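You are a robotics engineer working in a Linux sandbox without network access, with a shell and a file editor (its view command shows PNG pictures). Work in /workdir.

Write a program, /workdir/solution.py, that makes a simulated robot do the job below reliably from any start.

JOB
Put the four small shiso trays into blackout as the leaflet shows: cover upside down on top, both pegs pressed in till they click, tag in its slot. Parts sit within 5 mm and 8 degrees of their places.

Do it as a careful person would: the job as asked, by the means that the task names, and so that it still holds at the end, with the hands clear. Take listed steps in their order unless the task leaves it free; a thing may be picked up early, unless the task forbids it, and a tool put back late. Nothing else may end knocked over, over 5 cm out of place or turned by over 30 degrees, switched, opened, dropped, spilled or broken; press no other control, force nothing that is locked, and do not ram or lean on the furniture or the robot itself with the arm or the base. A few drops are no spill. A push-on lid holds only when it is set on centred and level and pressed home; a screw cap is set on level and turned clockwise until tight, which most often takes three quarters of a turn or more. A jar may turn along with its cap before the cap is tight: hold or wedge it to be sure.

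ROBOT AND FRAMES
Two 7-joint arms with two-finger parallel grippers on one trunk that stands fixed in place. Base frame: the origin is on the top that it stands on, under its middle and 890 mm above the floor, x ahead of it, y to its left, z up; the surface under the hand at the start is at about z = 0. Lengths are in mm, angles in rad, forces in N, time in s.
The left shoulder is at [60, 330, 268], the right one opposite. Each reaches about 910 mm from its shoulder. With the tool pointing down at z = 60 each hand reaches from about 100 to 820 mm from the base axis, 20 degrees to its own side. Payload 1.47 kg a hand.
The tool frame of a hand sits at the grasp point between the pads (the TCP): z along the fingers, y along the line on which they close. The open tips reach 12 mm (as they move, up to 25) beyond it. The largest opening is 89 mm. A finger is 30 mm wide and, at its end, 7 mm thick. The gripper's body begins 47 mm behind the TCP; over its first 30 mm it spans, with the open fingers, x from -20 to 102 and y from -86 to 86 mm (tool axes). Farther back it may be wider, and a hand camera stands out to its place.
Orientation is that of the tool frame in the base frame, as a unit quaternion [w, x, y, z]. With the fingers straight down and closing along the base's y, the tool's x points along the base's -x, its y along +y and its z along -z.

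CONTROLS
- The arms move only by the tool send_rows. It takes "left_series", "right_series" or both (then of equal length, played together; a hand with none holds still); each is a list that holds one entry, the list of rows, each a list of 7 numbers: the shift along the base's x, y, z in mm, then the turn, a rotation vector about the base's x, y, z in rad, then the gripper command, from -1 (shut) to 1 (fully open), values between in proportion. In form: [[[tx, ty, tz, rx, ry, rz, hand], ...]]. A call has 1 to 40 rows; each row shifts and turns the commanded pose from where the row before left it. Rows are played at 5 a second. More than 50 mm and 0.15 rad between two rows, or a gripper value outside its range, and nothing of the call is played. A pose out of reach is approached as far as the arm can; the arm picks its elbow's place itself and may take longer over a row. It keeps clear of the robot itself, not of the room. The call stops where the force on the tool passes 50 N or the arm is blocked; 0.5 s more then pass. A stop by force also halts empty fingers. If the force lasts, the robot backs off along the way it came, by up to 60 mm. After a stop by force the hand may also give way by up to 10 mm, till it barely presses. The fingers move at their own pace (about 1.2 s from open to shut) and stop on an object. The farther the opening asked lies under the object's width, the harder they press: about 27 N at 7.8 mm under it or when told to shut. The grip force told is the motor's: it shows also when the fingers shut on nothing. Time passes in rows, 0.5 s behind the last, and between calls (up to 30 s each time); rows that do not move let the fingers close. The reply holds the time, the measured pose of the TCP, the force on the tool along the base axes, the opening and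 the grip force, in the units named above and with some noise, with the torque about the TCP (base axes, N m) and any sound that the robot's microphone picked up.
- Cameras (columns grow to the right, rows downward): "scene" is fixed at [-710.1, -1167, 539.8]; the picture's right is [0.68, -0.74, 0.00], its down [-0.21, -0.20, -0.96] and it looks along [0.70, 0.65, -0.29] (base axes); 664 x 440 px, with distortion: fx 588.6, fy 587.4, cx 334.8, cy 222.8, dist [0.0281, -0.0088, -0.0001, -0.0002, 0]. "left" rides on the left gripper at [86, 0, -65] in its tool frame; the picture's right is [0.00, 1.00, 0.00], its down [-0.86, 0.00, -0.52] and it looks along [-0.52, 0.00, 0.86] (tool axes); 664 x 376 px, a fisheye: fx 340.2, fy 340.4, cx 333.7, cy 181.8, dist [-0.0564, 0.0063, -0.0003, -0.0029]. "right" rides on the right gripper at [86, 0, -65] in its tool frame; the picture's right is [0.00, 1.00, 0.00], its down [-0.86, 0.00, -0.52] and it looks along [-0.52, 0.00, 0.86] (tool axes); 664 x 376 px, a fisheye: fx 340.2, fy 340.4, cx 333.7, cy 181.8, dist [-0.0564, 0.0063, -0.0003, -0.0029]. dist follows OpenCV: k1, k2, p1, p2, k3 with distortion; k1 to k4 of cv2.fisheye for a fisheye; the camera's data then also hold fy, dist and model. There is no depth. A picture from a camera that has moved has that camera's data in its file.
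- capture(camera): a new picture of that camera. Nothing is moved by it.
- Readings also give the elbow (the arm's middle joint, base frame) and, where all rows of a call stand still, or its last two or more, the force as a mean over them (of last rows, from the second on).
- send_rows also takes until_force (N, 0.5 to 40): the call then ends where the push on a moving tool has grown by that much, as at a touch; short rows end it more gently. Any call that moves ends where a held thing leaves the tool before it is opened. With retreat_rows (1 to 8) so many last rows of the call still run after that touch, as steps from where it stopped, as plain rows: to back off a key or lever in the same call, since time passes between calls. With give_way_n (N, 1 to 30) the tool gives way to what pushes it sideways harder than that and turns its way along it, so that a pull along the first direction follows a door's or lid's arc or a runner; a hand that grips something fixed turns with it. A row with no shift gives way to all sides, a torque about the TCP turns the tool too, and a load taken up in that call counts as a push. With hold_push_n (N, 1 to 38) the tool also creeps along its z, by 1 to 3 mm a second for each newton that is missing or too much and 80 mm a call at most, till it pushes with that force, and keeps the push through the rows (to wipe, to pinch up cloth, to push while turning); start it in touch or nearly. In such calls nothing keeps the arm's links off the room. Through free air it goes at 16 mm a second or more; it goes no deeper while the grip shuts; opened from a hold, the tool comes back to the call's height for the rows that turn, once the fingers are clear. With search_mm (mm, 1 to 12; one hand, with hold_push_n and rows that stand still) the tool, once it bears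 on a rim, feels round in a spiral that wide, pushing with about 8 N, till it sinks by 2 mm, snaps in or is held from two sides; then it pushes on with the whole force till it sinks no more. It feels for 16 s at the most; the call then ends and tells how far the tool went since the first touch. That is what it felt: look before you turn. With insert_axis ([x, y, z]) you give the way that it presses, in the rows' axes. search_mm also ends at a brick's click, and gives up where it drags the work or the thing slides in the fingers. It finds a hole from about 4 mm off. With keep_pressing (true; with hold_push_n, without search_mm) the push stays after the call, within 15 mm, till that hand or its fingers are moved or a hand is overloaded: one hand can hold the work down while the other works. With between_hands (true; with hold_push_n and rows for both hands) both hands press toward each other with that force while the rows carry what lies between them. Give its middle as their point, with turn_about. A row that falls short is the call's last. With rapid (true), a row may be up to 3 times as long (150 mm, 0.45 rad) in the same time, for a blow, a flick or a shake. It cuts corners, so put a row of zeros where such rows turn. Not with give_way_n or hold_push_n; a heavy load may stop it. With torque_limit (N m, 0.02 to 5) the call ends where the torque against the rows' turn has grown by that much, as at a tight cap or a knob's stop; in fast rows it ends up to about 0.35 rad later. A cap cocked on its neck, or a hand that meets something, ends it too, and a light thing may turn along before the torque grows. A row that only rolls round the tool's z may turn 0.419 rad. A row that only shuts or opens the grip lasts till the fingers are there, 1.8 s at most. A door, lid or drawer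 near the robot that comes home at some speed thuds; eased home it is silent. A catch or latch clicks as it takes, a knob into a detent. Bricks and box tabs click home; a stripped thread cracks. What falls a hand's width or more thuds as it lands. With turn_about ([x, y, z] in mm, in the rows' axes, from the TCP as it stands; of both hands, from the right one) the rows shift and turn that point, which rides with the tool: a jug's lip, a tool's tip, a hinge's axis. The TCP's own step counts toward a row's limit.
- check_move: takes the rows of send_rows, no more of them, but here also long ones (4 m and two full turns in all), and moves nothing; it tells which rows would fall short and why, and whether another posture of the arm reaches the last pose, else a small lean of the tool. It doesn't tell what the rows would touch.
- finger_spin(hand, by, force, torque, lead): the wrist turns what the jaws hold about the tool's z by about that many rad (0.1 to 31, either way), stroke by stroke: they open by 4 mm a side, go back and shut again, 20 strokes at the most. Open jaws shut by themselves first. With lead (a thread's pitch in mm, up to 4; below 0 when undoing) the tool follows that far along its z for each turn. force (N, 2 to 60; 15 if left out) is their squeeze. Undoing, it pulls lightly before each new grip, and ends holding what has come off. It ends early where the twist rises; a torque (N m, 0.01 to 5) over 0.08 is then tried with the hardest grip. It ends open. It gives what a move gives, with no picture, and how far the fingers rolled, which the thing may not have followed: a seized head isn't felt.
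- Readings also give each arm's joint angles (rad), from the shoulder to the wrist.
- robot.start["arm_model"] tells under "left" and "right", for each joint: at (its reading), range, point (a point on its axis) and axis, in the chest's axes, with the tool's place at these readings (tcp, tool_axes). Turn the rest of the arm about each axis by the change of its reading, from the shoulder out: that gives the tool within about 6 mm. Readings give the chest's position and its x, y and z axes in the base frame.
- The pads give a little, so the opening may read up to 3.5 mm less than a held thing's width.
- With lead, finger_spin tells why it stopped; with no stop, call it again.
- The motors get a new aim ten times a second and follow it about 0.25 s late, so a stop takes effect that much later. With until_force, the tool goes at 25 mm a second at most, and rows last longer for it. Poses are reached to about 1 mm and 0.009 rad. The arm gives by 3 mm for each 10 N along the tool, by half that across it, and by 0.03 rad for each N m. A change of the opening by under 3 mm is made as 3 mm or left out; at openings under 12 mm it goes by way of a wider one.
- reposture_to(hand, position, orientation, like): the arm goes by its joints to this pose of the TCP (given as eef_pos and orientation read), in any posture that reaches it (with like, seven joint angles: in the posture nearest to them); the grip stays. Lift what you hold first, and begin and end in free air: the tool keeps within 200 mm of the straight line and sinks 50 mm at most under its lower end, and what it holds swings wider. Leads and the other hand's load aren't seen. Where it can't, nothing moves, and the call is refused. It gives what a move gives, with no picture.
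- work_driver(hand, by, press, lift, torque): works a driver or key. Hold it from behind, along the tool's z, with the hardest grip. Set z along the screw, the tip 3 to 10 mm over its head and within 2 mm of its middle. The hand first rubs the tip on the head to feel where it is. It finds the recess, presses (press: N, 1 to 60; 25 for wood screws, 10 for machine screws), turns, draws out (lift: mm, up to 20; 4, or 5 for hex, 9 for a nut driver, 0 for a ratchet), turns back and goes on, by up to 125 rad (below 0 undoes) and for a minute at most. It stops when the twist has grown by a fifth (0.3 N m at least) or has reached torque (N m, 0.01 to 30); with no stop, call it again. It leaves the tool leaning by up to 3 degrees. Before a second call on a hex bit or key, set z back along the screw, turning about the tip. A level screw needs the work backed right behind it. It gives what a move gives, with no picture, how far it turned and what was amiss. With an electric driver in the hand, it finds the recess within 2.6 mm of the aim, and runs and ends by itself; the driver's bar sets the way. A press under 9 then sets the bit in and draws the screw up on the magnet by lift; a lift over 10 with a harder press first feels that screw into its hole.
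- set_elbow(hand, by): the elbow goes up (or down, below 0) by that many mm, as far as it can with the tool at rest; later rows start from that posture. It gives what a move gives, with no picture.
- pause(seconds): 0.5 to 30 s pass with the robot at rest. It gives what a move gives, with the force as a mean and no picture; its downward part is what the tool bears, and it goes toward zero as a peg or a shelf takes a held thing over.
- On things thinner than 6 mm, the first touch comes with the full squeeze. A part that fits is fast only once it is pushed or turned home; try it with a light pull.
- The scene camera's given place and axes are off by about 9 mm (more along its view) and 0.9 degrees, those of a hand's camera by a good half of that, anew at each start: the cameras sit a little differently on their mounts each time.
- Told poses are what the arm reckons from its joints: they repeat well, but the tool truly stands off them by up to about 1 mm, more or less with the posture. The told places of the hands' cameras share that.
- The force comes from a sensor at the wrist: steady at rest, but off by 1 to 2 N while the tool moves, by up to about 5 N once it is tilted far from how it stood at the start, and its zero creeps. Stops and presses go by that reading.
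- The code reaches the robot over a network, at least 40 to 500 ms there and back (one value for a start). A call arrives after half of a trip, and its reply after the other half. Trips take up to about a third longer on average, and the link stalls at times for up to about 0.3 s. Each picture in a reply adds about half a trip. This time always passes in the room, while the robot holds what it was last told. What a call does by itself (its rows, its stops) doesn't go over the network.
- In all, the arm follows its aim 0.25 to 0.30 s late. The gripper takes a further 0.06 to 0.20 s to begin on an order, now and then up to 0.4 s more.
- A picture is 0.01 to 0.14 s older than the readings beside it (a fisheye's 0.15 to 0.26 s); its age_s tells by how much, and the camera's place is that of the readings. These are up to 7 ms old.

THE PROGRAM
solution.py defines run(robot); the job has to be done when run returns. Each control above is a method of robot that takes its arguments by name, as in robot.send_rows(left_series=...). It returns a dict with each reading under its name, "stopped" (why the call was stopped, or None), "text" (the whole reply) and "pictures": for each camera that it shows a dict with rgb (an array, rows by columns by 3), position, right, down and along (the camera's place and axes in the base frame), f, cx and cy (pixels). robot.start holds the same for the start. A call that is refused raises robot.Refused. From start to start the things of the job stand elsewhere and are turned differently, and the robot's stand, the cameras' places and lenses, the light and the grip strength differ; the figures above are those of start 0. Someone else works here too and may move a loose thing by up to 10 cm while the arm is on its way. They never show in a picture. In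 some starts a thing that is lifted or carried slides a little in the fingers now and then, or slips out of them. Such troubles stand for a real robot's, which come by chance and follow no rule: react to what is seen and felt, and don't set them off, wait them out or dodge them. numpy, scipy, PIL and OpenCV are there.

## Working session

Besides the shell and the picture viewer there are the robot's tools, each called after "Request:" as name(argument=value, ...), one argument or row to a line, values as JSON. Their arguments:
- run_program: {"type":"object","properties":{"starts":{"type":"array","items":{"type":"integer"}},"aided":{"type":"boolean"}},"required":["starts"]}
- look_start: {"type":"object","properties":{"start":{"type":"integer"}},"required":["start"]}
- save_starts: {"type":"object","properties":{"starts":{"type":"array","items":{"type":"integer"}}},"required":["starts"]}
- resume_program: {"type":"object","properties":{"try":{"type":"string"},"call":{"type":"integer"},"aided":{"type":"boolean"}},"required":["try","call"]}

Start 0 reads:
t: 0.0
left_eef_pos: [418.6, 198.2, 319.3]
left_orientation: [0.001, 0.0, 1.0, 0.0]
left_wrist_force: [0.0, 0.0, 0.0]
left_moment: [0.0, 0.0, 0.0]
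left_gripper_width: 88.9
left_finger_force: 0.1
left_joint angles: [0.668, -0.344, -0.265, 2.112, -0.091, 1.363, -2.705]
left_elbow: [28.1, 372.9, 561.1]
right_eef_pos: [358.5, -157.3, 335.5]
right_orientation: [0.0, 0.0, 1.0, 0.0]
right_wrist_force: [0.0, 0.0, 0.0]
right_moment: [0.0, 0.0, 0.0]
right_gripper_width: 88.9
right_finger_force: 0.0
right_joint angles: [1.037, -0.499, -0.391, 2.162, -0.185, 1.449, -2.429]
right_elbow: [27.0, -424.0, 548.0]
chest position: [0.3, -0.1, 268.1]
chest axes: [[1.0, -0.0002, 0.0], [0.0002, 1.0, 0.0], [0.0, 0.0, 1.0]]
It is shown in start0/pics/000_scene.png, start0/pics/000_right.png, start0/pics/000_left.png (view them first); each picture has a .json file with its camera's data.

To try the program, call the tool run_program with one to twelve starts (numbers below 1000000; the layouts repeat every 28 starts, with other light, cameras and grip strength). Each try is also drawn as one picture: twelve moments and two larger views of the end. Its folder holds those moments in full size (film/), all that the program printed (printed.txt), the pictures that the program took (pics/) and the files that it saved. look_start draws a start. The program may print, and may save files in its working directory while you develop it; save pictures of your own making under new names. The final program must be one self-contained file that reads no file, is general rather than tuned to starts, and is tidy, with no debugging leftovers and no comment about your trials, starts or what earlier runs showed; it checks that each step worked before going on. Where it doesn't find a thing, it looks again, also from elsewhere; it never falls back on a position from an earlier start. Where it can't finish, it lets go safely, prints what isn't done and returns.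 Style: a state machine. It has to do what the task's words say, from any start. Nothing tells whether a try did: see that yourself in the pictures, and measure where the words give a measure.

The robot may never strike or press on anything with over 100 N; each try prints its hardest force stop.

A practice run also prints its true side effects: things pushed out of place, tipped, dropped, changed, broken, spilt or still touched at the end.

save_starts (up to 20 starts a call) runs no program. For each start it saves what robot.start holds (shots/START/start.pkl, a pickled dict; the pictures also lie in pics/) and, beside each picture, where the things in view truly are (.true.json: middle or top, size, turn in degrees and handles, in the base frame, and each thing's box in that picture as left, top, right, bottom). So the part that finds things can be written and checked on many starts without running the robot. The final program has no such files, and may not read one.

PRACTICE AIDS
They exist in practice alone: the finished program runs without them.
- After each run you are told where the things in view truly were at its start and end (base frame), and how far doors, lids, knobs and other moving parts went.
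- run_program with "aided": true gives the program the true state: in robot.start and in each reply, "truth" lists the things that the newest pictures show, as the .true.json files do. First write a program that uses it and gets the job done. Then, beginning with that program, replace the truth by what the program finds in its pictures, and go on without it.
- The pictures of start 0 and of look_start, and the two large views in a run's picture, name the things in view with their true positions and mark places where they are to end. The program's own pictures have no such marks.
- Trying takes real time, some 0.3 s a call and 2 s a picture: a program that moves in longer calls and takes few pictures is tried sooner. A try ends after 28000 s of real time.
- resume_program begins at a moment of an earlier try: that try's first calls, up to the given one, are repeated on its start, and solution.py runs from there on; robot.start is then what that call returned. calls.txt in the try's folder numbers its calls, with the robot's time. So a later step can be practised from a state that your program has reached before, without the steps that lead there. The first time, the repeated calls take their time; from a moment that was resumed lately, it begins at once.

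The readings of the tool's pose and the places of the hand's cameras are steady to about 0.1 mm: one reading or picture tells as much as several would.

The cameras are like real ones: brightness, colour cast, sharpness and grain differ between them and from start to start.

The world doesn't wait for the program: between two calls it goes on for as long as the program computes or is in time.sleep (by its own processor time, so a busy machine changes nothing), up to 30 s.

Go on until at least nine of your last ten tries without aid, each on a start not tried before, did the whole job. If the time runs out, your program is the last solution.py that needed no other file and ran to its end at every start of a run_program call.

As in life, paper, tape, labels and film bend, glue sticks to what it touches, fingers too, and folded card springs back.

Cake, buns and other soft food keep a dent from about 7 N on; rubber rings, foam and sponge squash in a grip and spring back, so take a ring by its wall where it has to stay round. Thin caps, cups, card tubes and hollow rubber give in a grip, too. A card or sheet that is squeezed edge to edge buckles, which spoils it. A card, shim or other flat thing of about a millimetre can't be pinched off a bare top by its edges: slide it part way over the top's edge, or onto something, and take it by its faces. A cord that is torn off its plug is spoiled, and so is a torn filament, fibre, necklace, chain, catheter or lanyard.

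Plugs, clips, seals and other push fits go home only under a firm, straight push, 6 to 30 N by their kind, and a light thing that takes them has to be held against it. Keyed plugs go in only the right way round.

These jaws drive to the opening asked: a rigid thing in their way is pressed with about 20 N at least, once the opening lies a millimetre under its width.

```bash
cd /workdir; ls -laR . | head -100; for f in start0/pics/*.json; do echo $f; cat $f; echo; done
```

```text
.:
total 16
drwxr-xr-x  4 agent agent 4096 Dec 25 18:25 .
drwxr-xr-x 22 root  root  4096 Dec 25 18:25 ..
drwxr-xr-x  2 agent agent 4096 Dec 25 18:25 pics
drwxr-xr-x  3 agent agent 4096 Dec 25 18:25 start0

./pics:
total 8
drwxr-xr-x 2 agent agent 4096 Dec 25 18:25 .
drwxr-xr-x 4 agent agent 4096 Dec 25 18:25 ..

./start0:
total 12
drwxr-xr-x 3 agent agent 4096 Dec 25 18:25 .
drwxr-xr-x 4 agent agent 4096 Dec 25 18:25 ..
drwxr-xr-x 2 agent agent 4096 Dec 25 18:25 pics

./start0/pics:
total 1280
drwxr-xr-x 2 agent agent   4096 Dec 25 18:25 .
drwxr-xr-x 3 agent agent   4096 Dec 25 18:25 ..
-rw-r--r-- 1 agent agent    268 Jan  1  1970 000_left.json
-rw-r--r-- 1 agent agent 396375 Jan  1  1970 000_left.png
-rw-r--r-- 1 agent agent    272 Jan  1  1970 000_right.json
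-rw-r--r-- 1 agent agent 415139 Jan  1  1970 000_right.png
-rw-r--r-- 1 agent agent    278 Jan  1  1970 000_scene.json
-rw-r--r-- 1 agent agent 474428 Jan  1  1970 000_scene.png
start0/pics/000_left.json
{"position": [331.4, 198.6, 384.1], "right": [-0.0005, 1.0, 0.0008], "down": [0.8555, -0.0, 0.5178], "along": [0.5178, 0.0009, -0.8555], "f": 340.2, "cx": 333.7, "cy": 181.8, "fy": 340.4, "dist": [-0.0564, 0.0063, -0.0003, -0.0029], "model": "fisheye", "age_s": 0.245}
start0/pics/000_right.json
{"position": [272.3, -158.4, 399.2], "right": [-0.0004, 1.0, 0.0014], "down": [0.8561, -0.0004, 0.5169], "along": [0.5169, 0.0013, -0.8561], "f": 340.2, "cx": 333.7, "cy": 181.8, "fy": 340.4, "dist": [-0.0564, 0.0063, -0.0003, -0.0029], "model": "fisheye", "age_s": 0.224}
start0/pics/000_scene.json
{"position": [-710.1, -1167.0, 539.8], "right": [0.6766, -0.7363, 0.0], "down": [-0.2149, -0.1975, -0.9564], "along": [0.7043, 0.6472, -0.2919], "f": 588.6, "cx": 334.8, "cy": 222.8, "fy": 587.4, "dist": [0.0281, -0.0088, -0.0001, -0.0002, 0], "model": "radial", "age_s": 0.023}
```

View /workdir/start0/pics/000_scene.png

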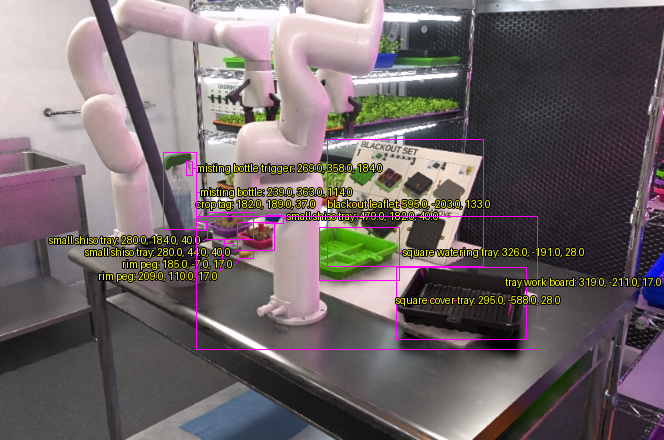

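View /workdir/start0/pics/000_right.png

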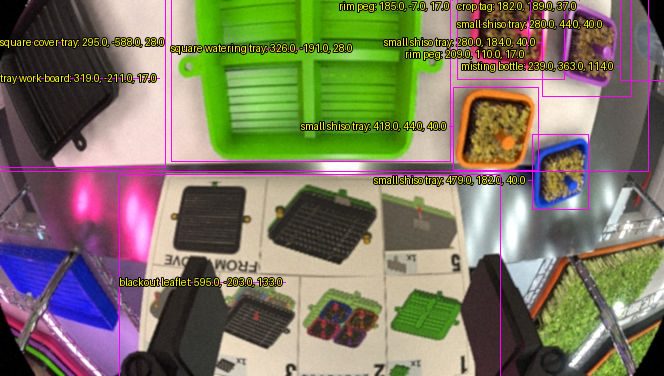

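View /workdir/start0/pics/000_left.png

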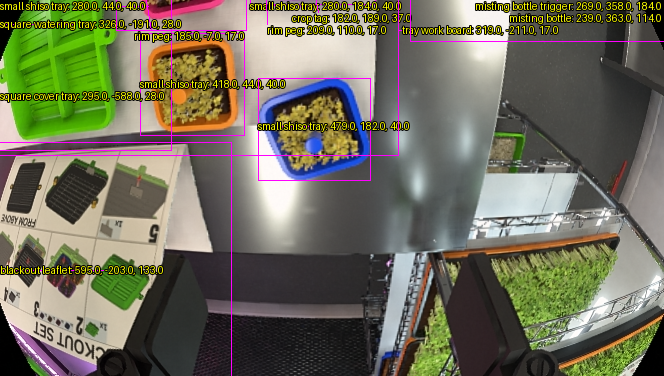

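Request:
save_starts(
  starts=[0,1,2,3,4,5,6,7,8,9,10,11,12,13],
)

```text
shots/0: start.pkl, pics/000_scene.true.json, pics/000_right.true.json, pics/000_left.true.json
shots/1: start.pkl, pics/000_scene.true.json, pics/000_right.true.json, pics/000_left.true.json
shots/2: start.pkl, pics/000_scene.true.json, pics/000_right.true.json, pics/000_left.true.json
shots/3: start.pkl, pics/000_scene.true.json, pics/000_right.true.json, pics/000_left.true.json
shots/4: start.pkl, pics/000_scene.true.json, pics/000_right.true.json, pics/000_left.true.json
shots/5: start.pkl, pics/000_scene.true.json, pics/000_right.true.json, pics/000_left.true.json
shots/6: start.pkl, pics/000_scene.true.json, pics/000_right.true.json, pics/000_left.true.json
shots/7: start.pkl, pics/000_scene.true.json, pics/000_right.true.json, pics/000_left.true.json
shots/8: start.pkl, pics/000_scene.true.json, pics/000_right.true.json, pics/000_left.true.json
shots/9: start.pkl, pics/000_scene.true.json, pics/000_right.true.json, pics/000_left.true.json
shots/10: start.pkl, pics/000_scene.true.json, pics/000_right.true.json, pics/000_left.true.json
shots/11: start.pkl, pics/000_scene.true.json, pics/000_right.true.json, pics/000_left.true.json
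shots/12: start.pkl, pics/000_scene.true.json, pics/000_right.true.json, pics/000_left.true.json
shots/13: start.pkl, pics/000_scene.true.json, pics/000_right.true.json, pics/000_left.true.json
```

```bash
cd /workdir; nproc; free -g; python3 -V; python3 -c "import cv2, scipy, numpy; print(cv2.__version__, scipy.__version__, numpy.__version__)"; pip list 2>/dev/null
```

```text
2
               total        used        free      shared  buff/cache   available
Mem:               3           0           3           0           0           3
Swap:              0           0           0
Python 3.13.15
4.12.0 1.16.1 2.3.5
```

```bash
cd /workdir; ls -R shots/0; cat shots/0/pics/*.true.json; python3 -c "
import pickle
s=pickle.load(open('shots/0/start.pkl','rb'))
for k,v in s.items():
    if k=='pictures':
        for c,p in v.items(): print(c,{a:(b if a!='rgb' else b.shape) for a,b in p.items()})
    else: print(k,v)
"
```

```text
shots/0:
pics
start.pkl

shots/0/pics:
000_left.json
000_left.png
000_left.true.json
000_right.json
000_right.png
000_right.true.json
000_scene.json
000_scene.png
000_scene.true.json
{"time_s": 0.0, "things": [{"name": "square watering tray", "centre": [326.0, -191.0, 28.0], "size": [294.0, 258.0, 40.0], "yaw": -90.0, "tilt": 0, "foot_top_z": [8.0, 48.0], "box": [-24, -96, 171, 150]}, {"name": "small shiso tray", "centre": [280.0, 184.0, 40.0], "size": [107.0, 107.0, 63.0], "yaw": -91.0, "tilt": 0, "foot_top_z": [8.0, 71.0], "box": [250, -94, 375, 4]}, {"name": "small shiso tray", "centre": [418.0, 44.0, 40.0], "size": [107.0, 107.0, 63.0], "yaw": 0.0, "tilt": 0, "foot_top_z": [8.0, 71.0], "box": [140, 33, 244, 135]}, {"name": "small shiso tray", "centre": [280.0, 44.0, 40.0], "size": [107.0, 107.0, 63.0], "yaw": 91.0, "tilt": 0, "foot_top_z": [8.0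, 71.0], "box": [116, -88, 246, 30]}, {"name": "small shiso tray", "centre": [479.0, 182.0, 40.0], "size": [107.0, 107.0, 63.0], "yaw": 108.0, "tilt": 0, "foot_top_z": [8.0, 71.0], "box": [258, 78, 370, 180]}, {"name": "square cover tray", "centre": [295.0, -588.0, 28.0], "size": [294.0, 240.0, 40.0], "yaw": -157.0, "tilt": 0, "foot_top_z": [8.0, 48.0], "box": [-20, 76, -8, 112]}, {"name": "crop tag", "centre": [182.0, 189.0, 37.0], "size": [46.0, 3.0, 50.0], "yaw": -90.0, "tilt": 0, "foot_top_z": [12.0, 62.0], "box": [292, -138, 344, -125]}, {"name": "rim peg", "centre": [185.0, -7.0, 17.0], "size": [18.0, 18.0, 36.0], "yaw": 174.0, "tilt": 90, "foot_top_z": [8.0, 26.0], "box": [134, -109, 168, -72]}, {"name": "rim peg", "centre": [209.0, 110.0, 17.0], "size": [18.0, 18.0, 36.0], "yaw": -83.0, "tilt": 90, "foot_top_z": [8.0, 26.0], "box": [223, -106, 263, -84]}, {"name": "misting bottle trigger", "centre": [269.0, 358.0, 184.0], "handles": [[275.0, 357.0, 179.0]], "moves": "turns", "axis": [0.17, 0.98, 0.0], "pivot": [265.0, 359.0, 203.0], "now": -0.0, "shut_open": [0.0, 20.0], "box": [525, -84, 590, -26]}, {"name": "tray work board", "centre": [319.0, -211.0, 17.0], "size": [920.0, 320.0, 34.0], "yaw": -90.0, "tilt": 0, "foot_top_z": [0.0, 34.0], "box": [-24, -133, 398, 155]}, {"name": "misting bottle", "centre": [239.0, 363.0, 114.0], "size": [98.0, 72.0, 229.0], "yaw": 170.0, "tilt": 0, "foot_top_z": [0.0, 229.0], "box": [410, -171, 672, 41]}, {"name": "blackout leaflet", "centre": [595.0, -203.0, 133.0], "size": [420.0, 193.0, 265.0], "yaw": -91.0, "tilt": 0, "foot_top_z": [0.0, 265.0], "box": [-25, 142, 231, 401]}]}{"time_s": 0.0, "things": [{"name": "square watering tray", "centre": [326.0, -191.0, 28.0], "size": [294.0, 258.0, 40.0], "yaw": -90.0, "tilt": 0, "foot_top_z":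 [8.0, 48.0], "box": [171, -60, 450, 161]}, {"name": "small shiso tray", "centre": [280.0, 184.0, 40.0], "size": [107.0, 107.0, 63.0], "yaw": -91.0, "tilt": 0, "foot_top_z": [8.0, 71.0], "box": [542, -10, 631, 96]}, {"name": "small shiso tray", "centre": [418.0, 44.0, 40.0], "size": [107.0, 107.0, 63.0], "yaw": 0.0, "tilt": 0, "foot_top_z": [8.0, 71.0], "box": [453, 87, 538, 170]}, {"name": "small shiso tray", "centre": [280.0, 44.0, 40.0], "size": [107.0, 107.0, 63.0], "yaw": 91.0, "tilt": 0, "foot_top_z": [8.0, 71.0], "box": [457, -30, 564, 79]}, {"name": "small shiso tray", "centre": [479.0, 182.0, 40.0], "size": [107.0, 107.0, 63.0], "yaw": 108.0, "tilt": 0, "foot_top_z": [8.0, 71.0], "box": [532, 134, 588, 209]}, {"name": "square cover tray", "centre": [295.0, -588.0, 28.0], "size": [294.0, 240.0, 40.0], "yaw": -157.0, "tilt": 0, "foot_top_z": [8.0, 48.0], "box": [-18, -80, 165, 167]}, {"name": "crop tag", "centre": [182.0, 189.0, 37.0], "size": [46.0, 3.0, 50.0], "yaw": -90.0, "tilt": 0, "foot_top_z": [12.0, 62.0], "box": [583, -30, 623, -3]}, {"name": "rim peg", "centre": [185.0, -7.0, 17.0], "size": [18.0, 18.0, 36.0], "yaw": 174.0, "tilt": 90, "foot_top_z": [8.0, 26.0], "box": [456, -75, 489, -40]}, {"name": "rim peg", "centre": [209.0, 110.0, 17.0], "size": [18.0, 18.0, 36.0], "yaw": -83.0, "tilt": 90, "foot_top_z": [8.0, 26.0], "box": [531, -30, 563, -5]}, {"name": "misting bottle trigger", "centre": [269.0, 358.0, 184.0], "handles": [[275.0, 357.0, 179.0]], "moves": "turns", "axis": [0.17, 0.98, 0.0], "pivot": [265.0, 359.0, 203.0], "now": -0.0, "shut_open": [0.0, 20.0]}, {"name": "tray work board", "centre": [319.0, -211.0, 17.0], "size": [920.0, 320.0, 34.0], "yaw": -90.0, "tilt": 0, "foot_top_z": [0.0, 34.0], "box": [-6, -20, 648, 171]}, {"name": "misting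 bottle", "centre": [239.0, 363.0, 114.0], "size": [98.0, 72.0, 229.0], "yaw": 170.0, "tilt": 0, "foot_top_z": [0.0, 229.0], "box": [620, -3, 682, 80]}, {"name": "blackout leaflet", "centre": [595.0, -203.0, 133.0], "size": [420.0, 193.0, 265.0], "yaw": -91.0, "tilt": 0, "foot_top_z": [0.0, 265.0], "box": [119, 174, 500, 395]}]}{"time_s": 0.0, "things": [{"name": "square watering tray", "centre": [326.0, -191.0, 28.0], "size": [294.0, 258.0, 40.0], "yaw": -90.0, "tilt": 0, "foot_top_z": [8.0, 48.0], "box": [319, 227, 399, 280]}, {"name": "small shiso tray", "centre": [280.0, 184.0, 40.0], "size": [107.0, 107.0, 63.0], "yaw": -91.0, "tilt": 0, "foot_top_z": [8.0, 71.0], "box": [207, 212, 253, 239]}, {"name": "small shiso tray", "centre": [418.0, 44.0, 40.0], "size": [107.0, 107.0, 63.0], "yaw": 0.0, "tilt": 0, "foot_top_z": [8.0, 71.0]}, {"name": "small shiso tray", "centre": [280.0, 44.0, 40.0], "size": [107.0, 107.0, 63.0], "yaw": 91.0, "tilt": 0, "foot_top_z": [8.0, 71.0], "box": [237, 222, 274, 250]}, {"name": "small shiso tray", "centre": [479.0, 182.0, 40.0], "size": [107.0, 107.0, 63.0], "yaw": 108.0, "tilt": 0, "foot_top_z": [8.0, 71.0], "box": [265, 215, 283, 223]}, {"name": "square cover tray", "centre": [295.0, -588.0, 28.0], "size": [294.0, 240.0, 40.0], "yaw": -157.0, "tilt": 0, "foot_top_z": [8.0, 48.0], "box": [396, 267, 526, 339]}, {"name": "crop tag", "centre": [182.0, 189.0, 37.0], "size": [46.0, 3.0, 50.0], "yaw": -90.0, "tilt": 0, "foot_top_z": [12.0, 62.0], "box": [196, 221, 206, 230]}, {"name": "rim peg", "centre": [185.0, -7.0, 17.0], "size": [18.0, 18.0, 36.0], "yaw": 174.0, "tilt": 90, "foot_top_z": [8.0, 26.0], "box": [239, 250, 253, 258]}, {"name": "rim peg", "centre": [209.0, 110.0, 17.0], "size": [18.0, 18.0, 36.0], "yaw": -83.0, "tilt": 90, "foot_top_z":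 [8.0, 26.0], "box": [224, 239, 233, 243]}, {"name": "misting bottle trigger", "centre": [269.0, 358.0, 184.0], "handles": [[275.0, 357.0, 179.0]], "moves": "turns", "axis": [0.17, 0.98, 0.0], "pivot": [265.0, 359.0, 203.0], "now": -0.0, "shut_open": [0.0, 20.0], "box": [186, 161, 192, 175]}, {"name": "tray work board", "centre": [319.0, -211.0, 17.0], "size": [920.0, 320.0, 34.0], "yaw": -90.0, "tilt": 0, "foot_top_z": [0.0, 34.0], "box": [196, 216, 537, 349]}, {"name": "misting bottle", "centre": [239.0, 363.0, 114.0], "size": [98.0, 72.0, 229.0], "yaw": 170.0, "tilt": 0, "foot_top_z": [0.0, 229.0], "box": [163, 152, 196, 229]}, {"name": "blackout leaflet", "centre": [595.0, -203.0, 133.0], "size": [420.0, 193.0, 265.0], "yaw": -91.0, "tilt": 0, "foot_top_z": [0.0, 265.0], "box": [327, 139, 483, 266]}]}stopped None
text t: 0.0
left_eef_pos: [418.6, 198.2, 319.3]
left_orientation: [0.001, 0.0, 1.0, 0.0]
left_wrist_force: [0.0, 0.0, 0.0]
left_moment: [0.0, 0.0, 0.0]
left_gripper_width: 88.9
left_finger_force: 0.1
left_joint angles: [0.668, -0.344, -0.265, 2.112, -0.091, 1.363, -2.705]
left_elbow: [28.1, 372.9, 561.1]
right_eef_pos: [358.5, -157.3, 335.5]
right_orientation: [0.0, 0.0, 1.0, 0.0]
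right_wrist_force: [0.0, 0.0, 0.0]
right_moment: [0.0, 0.0, 0.0]
right_gripper_width: 88.9
right_finger_force: 0.0
right_joint angles: [1.037, -0.499, -0.391, 2.162, -0.185, 1.449, -2.429]
right_elbow: [27.0, -424.0, 548.0]
chest position: [0.3, -0.1, 268.1]
chest axes: [[1.0, -0.0002, 0.0], [0.0002, 1.0, 0.0], [0.0, 0.0, 1.0]]
t 0.0
left_eef_pos [418.6, 198.2, 319.3]
left_orientation [0.001, 0.0, 1.0, 0.0]
left_wrist_force [0.0, 0.0, 0.0]
left_moment [0.0, 0.0, 0.0]
left_gripper_width 88.9
left_finger_force 0.1
left_joint angles [0.668, -0.344, -0.265, 2.112, -0.091, 1.363, -2.705]
left_elbow [28.1, 372.9, 561.1]
right_eef_pos [358.5, -157.3, 335.5]
right_orientation [0.0, 0.0, 1.0, 0.0]
right_wrist_force [0.0, 0.0, 0.0]
right_moment [0.0, 0.0, 0.0]
right_gripper_width 88.9
right_finger_force 0.0
right_joint angles [1.037, -0.499, -0.391, 2.162, -0.185, 1.449, -2.429]
right_elbow [27.0, -424.0, 548.0]
chest position [0.3, -0.1, 268.1]
chest axes [[1.0, -0.0002, 0.0], [0.0002, 1.0, 0.0], [0.0, 0.0, 1.0]]
scene {'position': array([ -710.1, -1167. ,   539.8]), 'right': array([ 0.6766, -0.7363,  0.    ]), 'down': array([-0.2149, -0.1975, -0.9564]), 'along': array([ 0.7043,  0.6472, -0.2919]), 'f': 588.6, 'cx': 334.8, 'cy': 222.8, 'fy': 587.4, 'dist': array([ 0.0281, -0.0088, -0.0001, -0.0002,  0.    ]), 'model': 'radial', 'age_s': 0.023, 'rgb': (440, 664, 3)}
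right {'position': array([ 272.3, -158.4,  399.2]), 'right': array([-4.0e-04,  1.0e+00,  1.4e-03]), 'down': array([ 8.561e-01, -4.000e-04,  5.169e-01]), 'along': array([ 0.5169,  0.0013, -0.8561]), 'f': 340.2, 'cx': 333.7, 'cy': 181.8, 'fy': 340.4, 'dist': array([-0.0564,  0.0063, -0.0003, -0.0029]), 'model': 'fisheye', 'age_s': 0.224, 'rgb': (376, 664, 3)}
left {'position': array([331.4, 198.6, 384.1]), 'right': array([-5.e-04,  1.e+00,  8.e-04]), 'down': array([ 0.8555, -0.    ,  0.5178]), 'along': array([ 0.5178,  0.0009, -0.8555]), 'f': 340.2, 'cx': 333.7, 'cy': 181.8, 'fy': 340.4, 'dist': array([-0.0564,  0.0063, -0.0003, -0.0029]), 'model': 'fisheye', 'age_s': 0.245, 'rgb': (376, 664, 3)}
arm_model {'left': {'at': [0.66829, -0.34435, -0.26529, 2.11167, -0.09093, 1.3631, -2.70456], 'range': [[-3.05433, 3.05433], [-2.02458, 2.05949], [-3.05433, 3.05433], [-0.05236, 3.15905], [-3.05433, 3.05433], [-1.65806, 3.10669], [-3.05433, 3.05433]], 'point': [[60.0, 330.0, 0.0], [60.0, 330.0, 0.0], [-17.7, 391.3, 275.8], [28.3, 372.6, 292.9], [349.4, 230.5, 298.2], [349.4, 230.5, 298.2], [418.4, 198.3, 201.2]], 'axis': [[0.0, 0.0, -1.0], [0.6197, 0.7849, 0.0], [0.265, -0.2092, -0.9413], [0.4042, 0.9104, -0.0886], [-0.8869, 0.4138, 0.2053], [0.4229, 0.9062, 0.0004], [-0.001, 0.0001, 1.0]], 'slides': [False, False, False, False, False, False, False], 'tcp': [418.5, 198.3, 51.4], 'tool_axes': [[-1.0, -0.0004, -0.001], [-0.0004, 1.0, -0.0001], [0.001, -0.0001, -1.0]]}, 'right': {'at': [1.03742, -0.49986, -0.39148, 2.16246, -0.18518, 1.44845, -2.42897], 'range': [[-3.05433, 3.05433], [-2.02458, 2.05949], [-3.05433, 3.05433], [-0.05236, 3.15905], [-3.05433, 3.05433], [-1.65806, 3.10669], [-3.05433, 3.05433]], 'point': [[60.0, -330.0, 0.0], [60.0, -330.0, 0.0], [-11.4, -450.9, 257.2],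 [27.5, -424.4, 280.4], [301.1, -206.9, 314.4], [301.1, -206.9, 314.4], [358.6, -157.2, 217.4]], 'axis': [[0.0, 0.0, 1.0], [-0.8611, 0.5085, 0.0], [-0.2437, -0.4127, 0.8776], [-0.6257, 0.7584, 0.1829], [0.751, 0.649, -0.1217], [-0.6538, 0.7567, 0.0002], [0.0001, 0.0003, -1.0]], 'slides': [False, False, False, False, False, False, False], 'tcp': [358.6, -157.1, 67.6], 'tool_axes': [[-1.0, 0.0, -0.0001], [0.0, 1.0, 0.0003], [0.0001, 0.0003, -1.0]]}}
```

Request:
save_starts(
  starts=[14,15,16,17,18,19,20,21,22,23,24,25,26,27],
)

```text
shots/14: start.pkl, pics/000_scene.true.json, pics/000_right.true.json, pics/000_left.true.json
shots/15: start.pkl, pics/000_scene.true.json, pics/000_right.true.json, pics/000_left.true.json
shots/16: start.pkl, pics/000_scene.true.json, pics/000_right.true.json, pics/000_left.true.json
shots/17: start.pkl, pics/000_scene.true.json, pics/000_right.true.json, pics/000_left.true.json
shots/18: start.pkl, pics/000_scene.true.json, pics/000_right.true.json, pics/000_left.true.json
shots/19: start.pkl, pics/000_scene.true.json, pics/000_right.true.json, pics/000_left.true.json
shots/20: start.pkl, pics/000_scene.true.json, pics/000_right.true.json, pics/000_left.true.json
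shots/21: start.pkl, pics/000_scene.true.json, pics/000_right.true.json, pics/000_left.true.json
shots/22: start.pkl, pics/000_scene.true.json, pics/000_right.true.json, pics/000_left.true.json
shots/23: start.pkl, pics/000_scene.true.json, pics/000_right.true.json, pics/000_left.true.json
shots/24: start.pkl, pics/000_scene.true.json, pics/000_right.true.json, pics/000_left.true.json
shots/25: start.pkl, pics/000_scene.true.json, pics/000_right.true.json, pics/000_left.true.json
shots/26: start.pkl, pics/000_scene.true.json, pics/000_right.true.json, pics/000_left.true.json
shots/27: start.pkl, pics/000_scene.true.json, pics/000_right.true.json, pics/000_left.true.json
```

```bash
cd /workdir; mkdir -p tools view; cat > tools/summ.py <<'E'
import json,glob,pickle
for s in range(28):
    th={}
    for f in glob.glob(f'shots/{s}/pics/*.true.json'):
        for t in json.load(open(f))['things']:
            th[(t['name'],tuple(t['centre']))]=t
    st=pickle.load(open(f'shots/{s}/start.pkl','rb'))
    print('---',s, st['left_eef_pos'],st['right_eef_pos'],st['scene']['position'], st['chest position'])
    for k in sorted(th):
        t=th[k]
        if 'trigger' in k[0]: continue
        print('   ',t['name'],t['centre'],t.get('size'),t.get('yaw'),t.get('tilt'))
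E
python3 tools/summ.py
```

```text
Traceback (most recent call last):
  File "/workdir/tools/summ.py", line 8, in <module>
    print('---',s, st['left_eef_pos'],st['right_eef_pos'],st['scene']['position'], st['chest position'])
                                                          ~~^^^^^^^^^
KeyError: 'scene'
```

```bash
cd /workdir; python3 -c "
from PIL import Image
import pickle
for c in ['right','scene','left']:
    s=pickle.load(open('shots/0/start.pkl','rb'))
    im=Image.fromarray(s[c]['rgb'])
    if c!='scene': im=im.rotate(180)
    im.resize((im.width*2,im.height*2),Image.LANCZOS).save(f'view/s0_{c}.png')
"
```

```text
Traceback (most recent call last):
  File "<string>", line 6, in <module>
    im=Image.fromarray(s[c]['rgb'])
                       ~^^^
KeyError: 'right'
```

View /workdir/view/s0_right.png

```text
The path /workdir/view/s0_right.png does not exist. Please provide a valid path.
```

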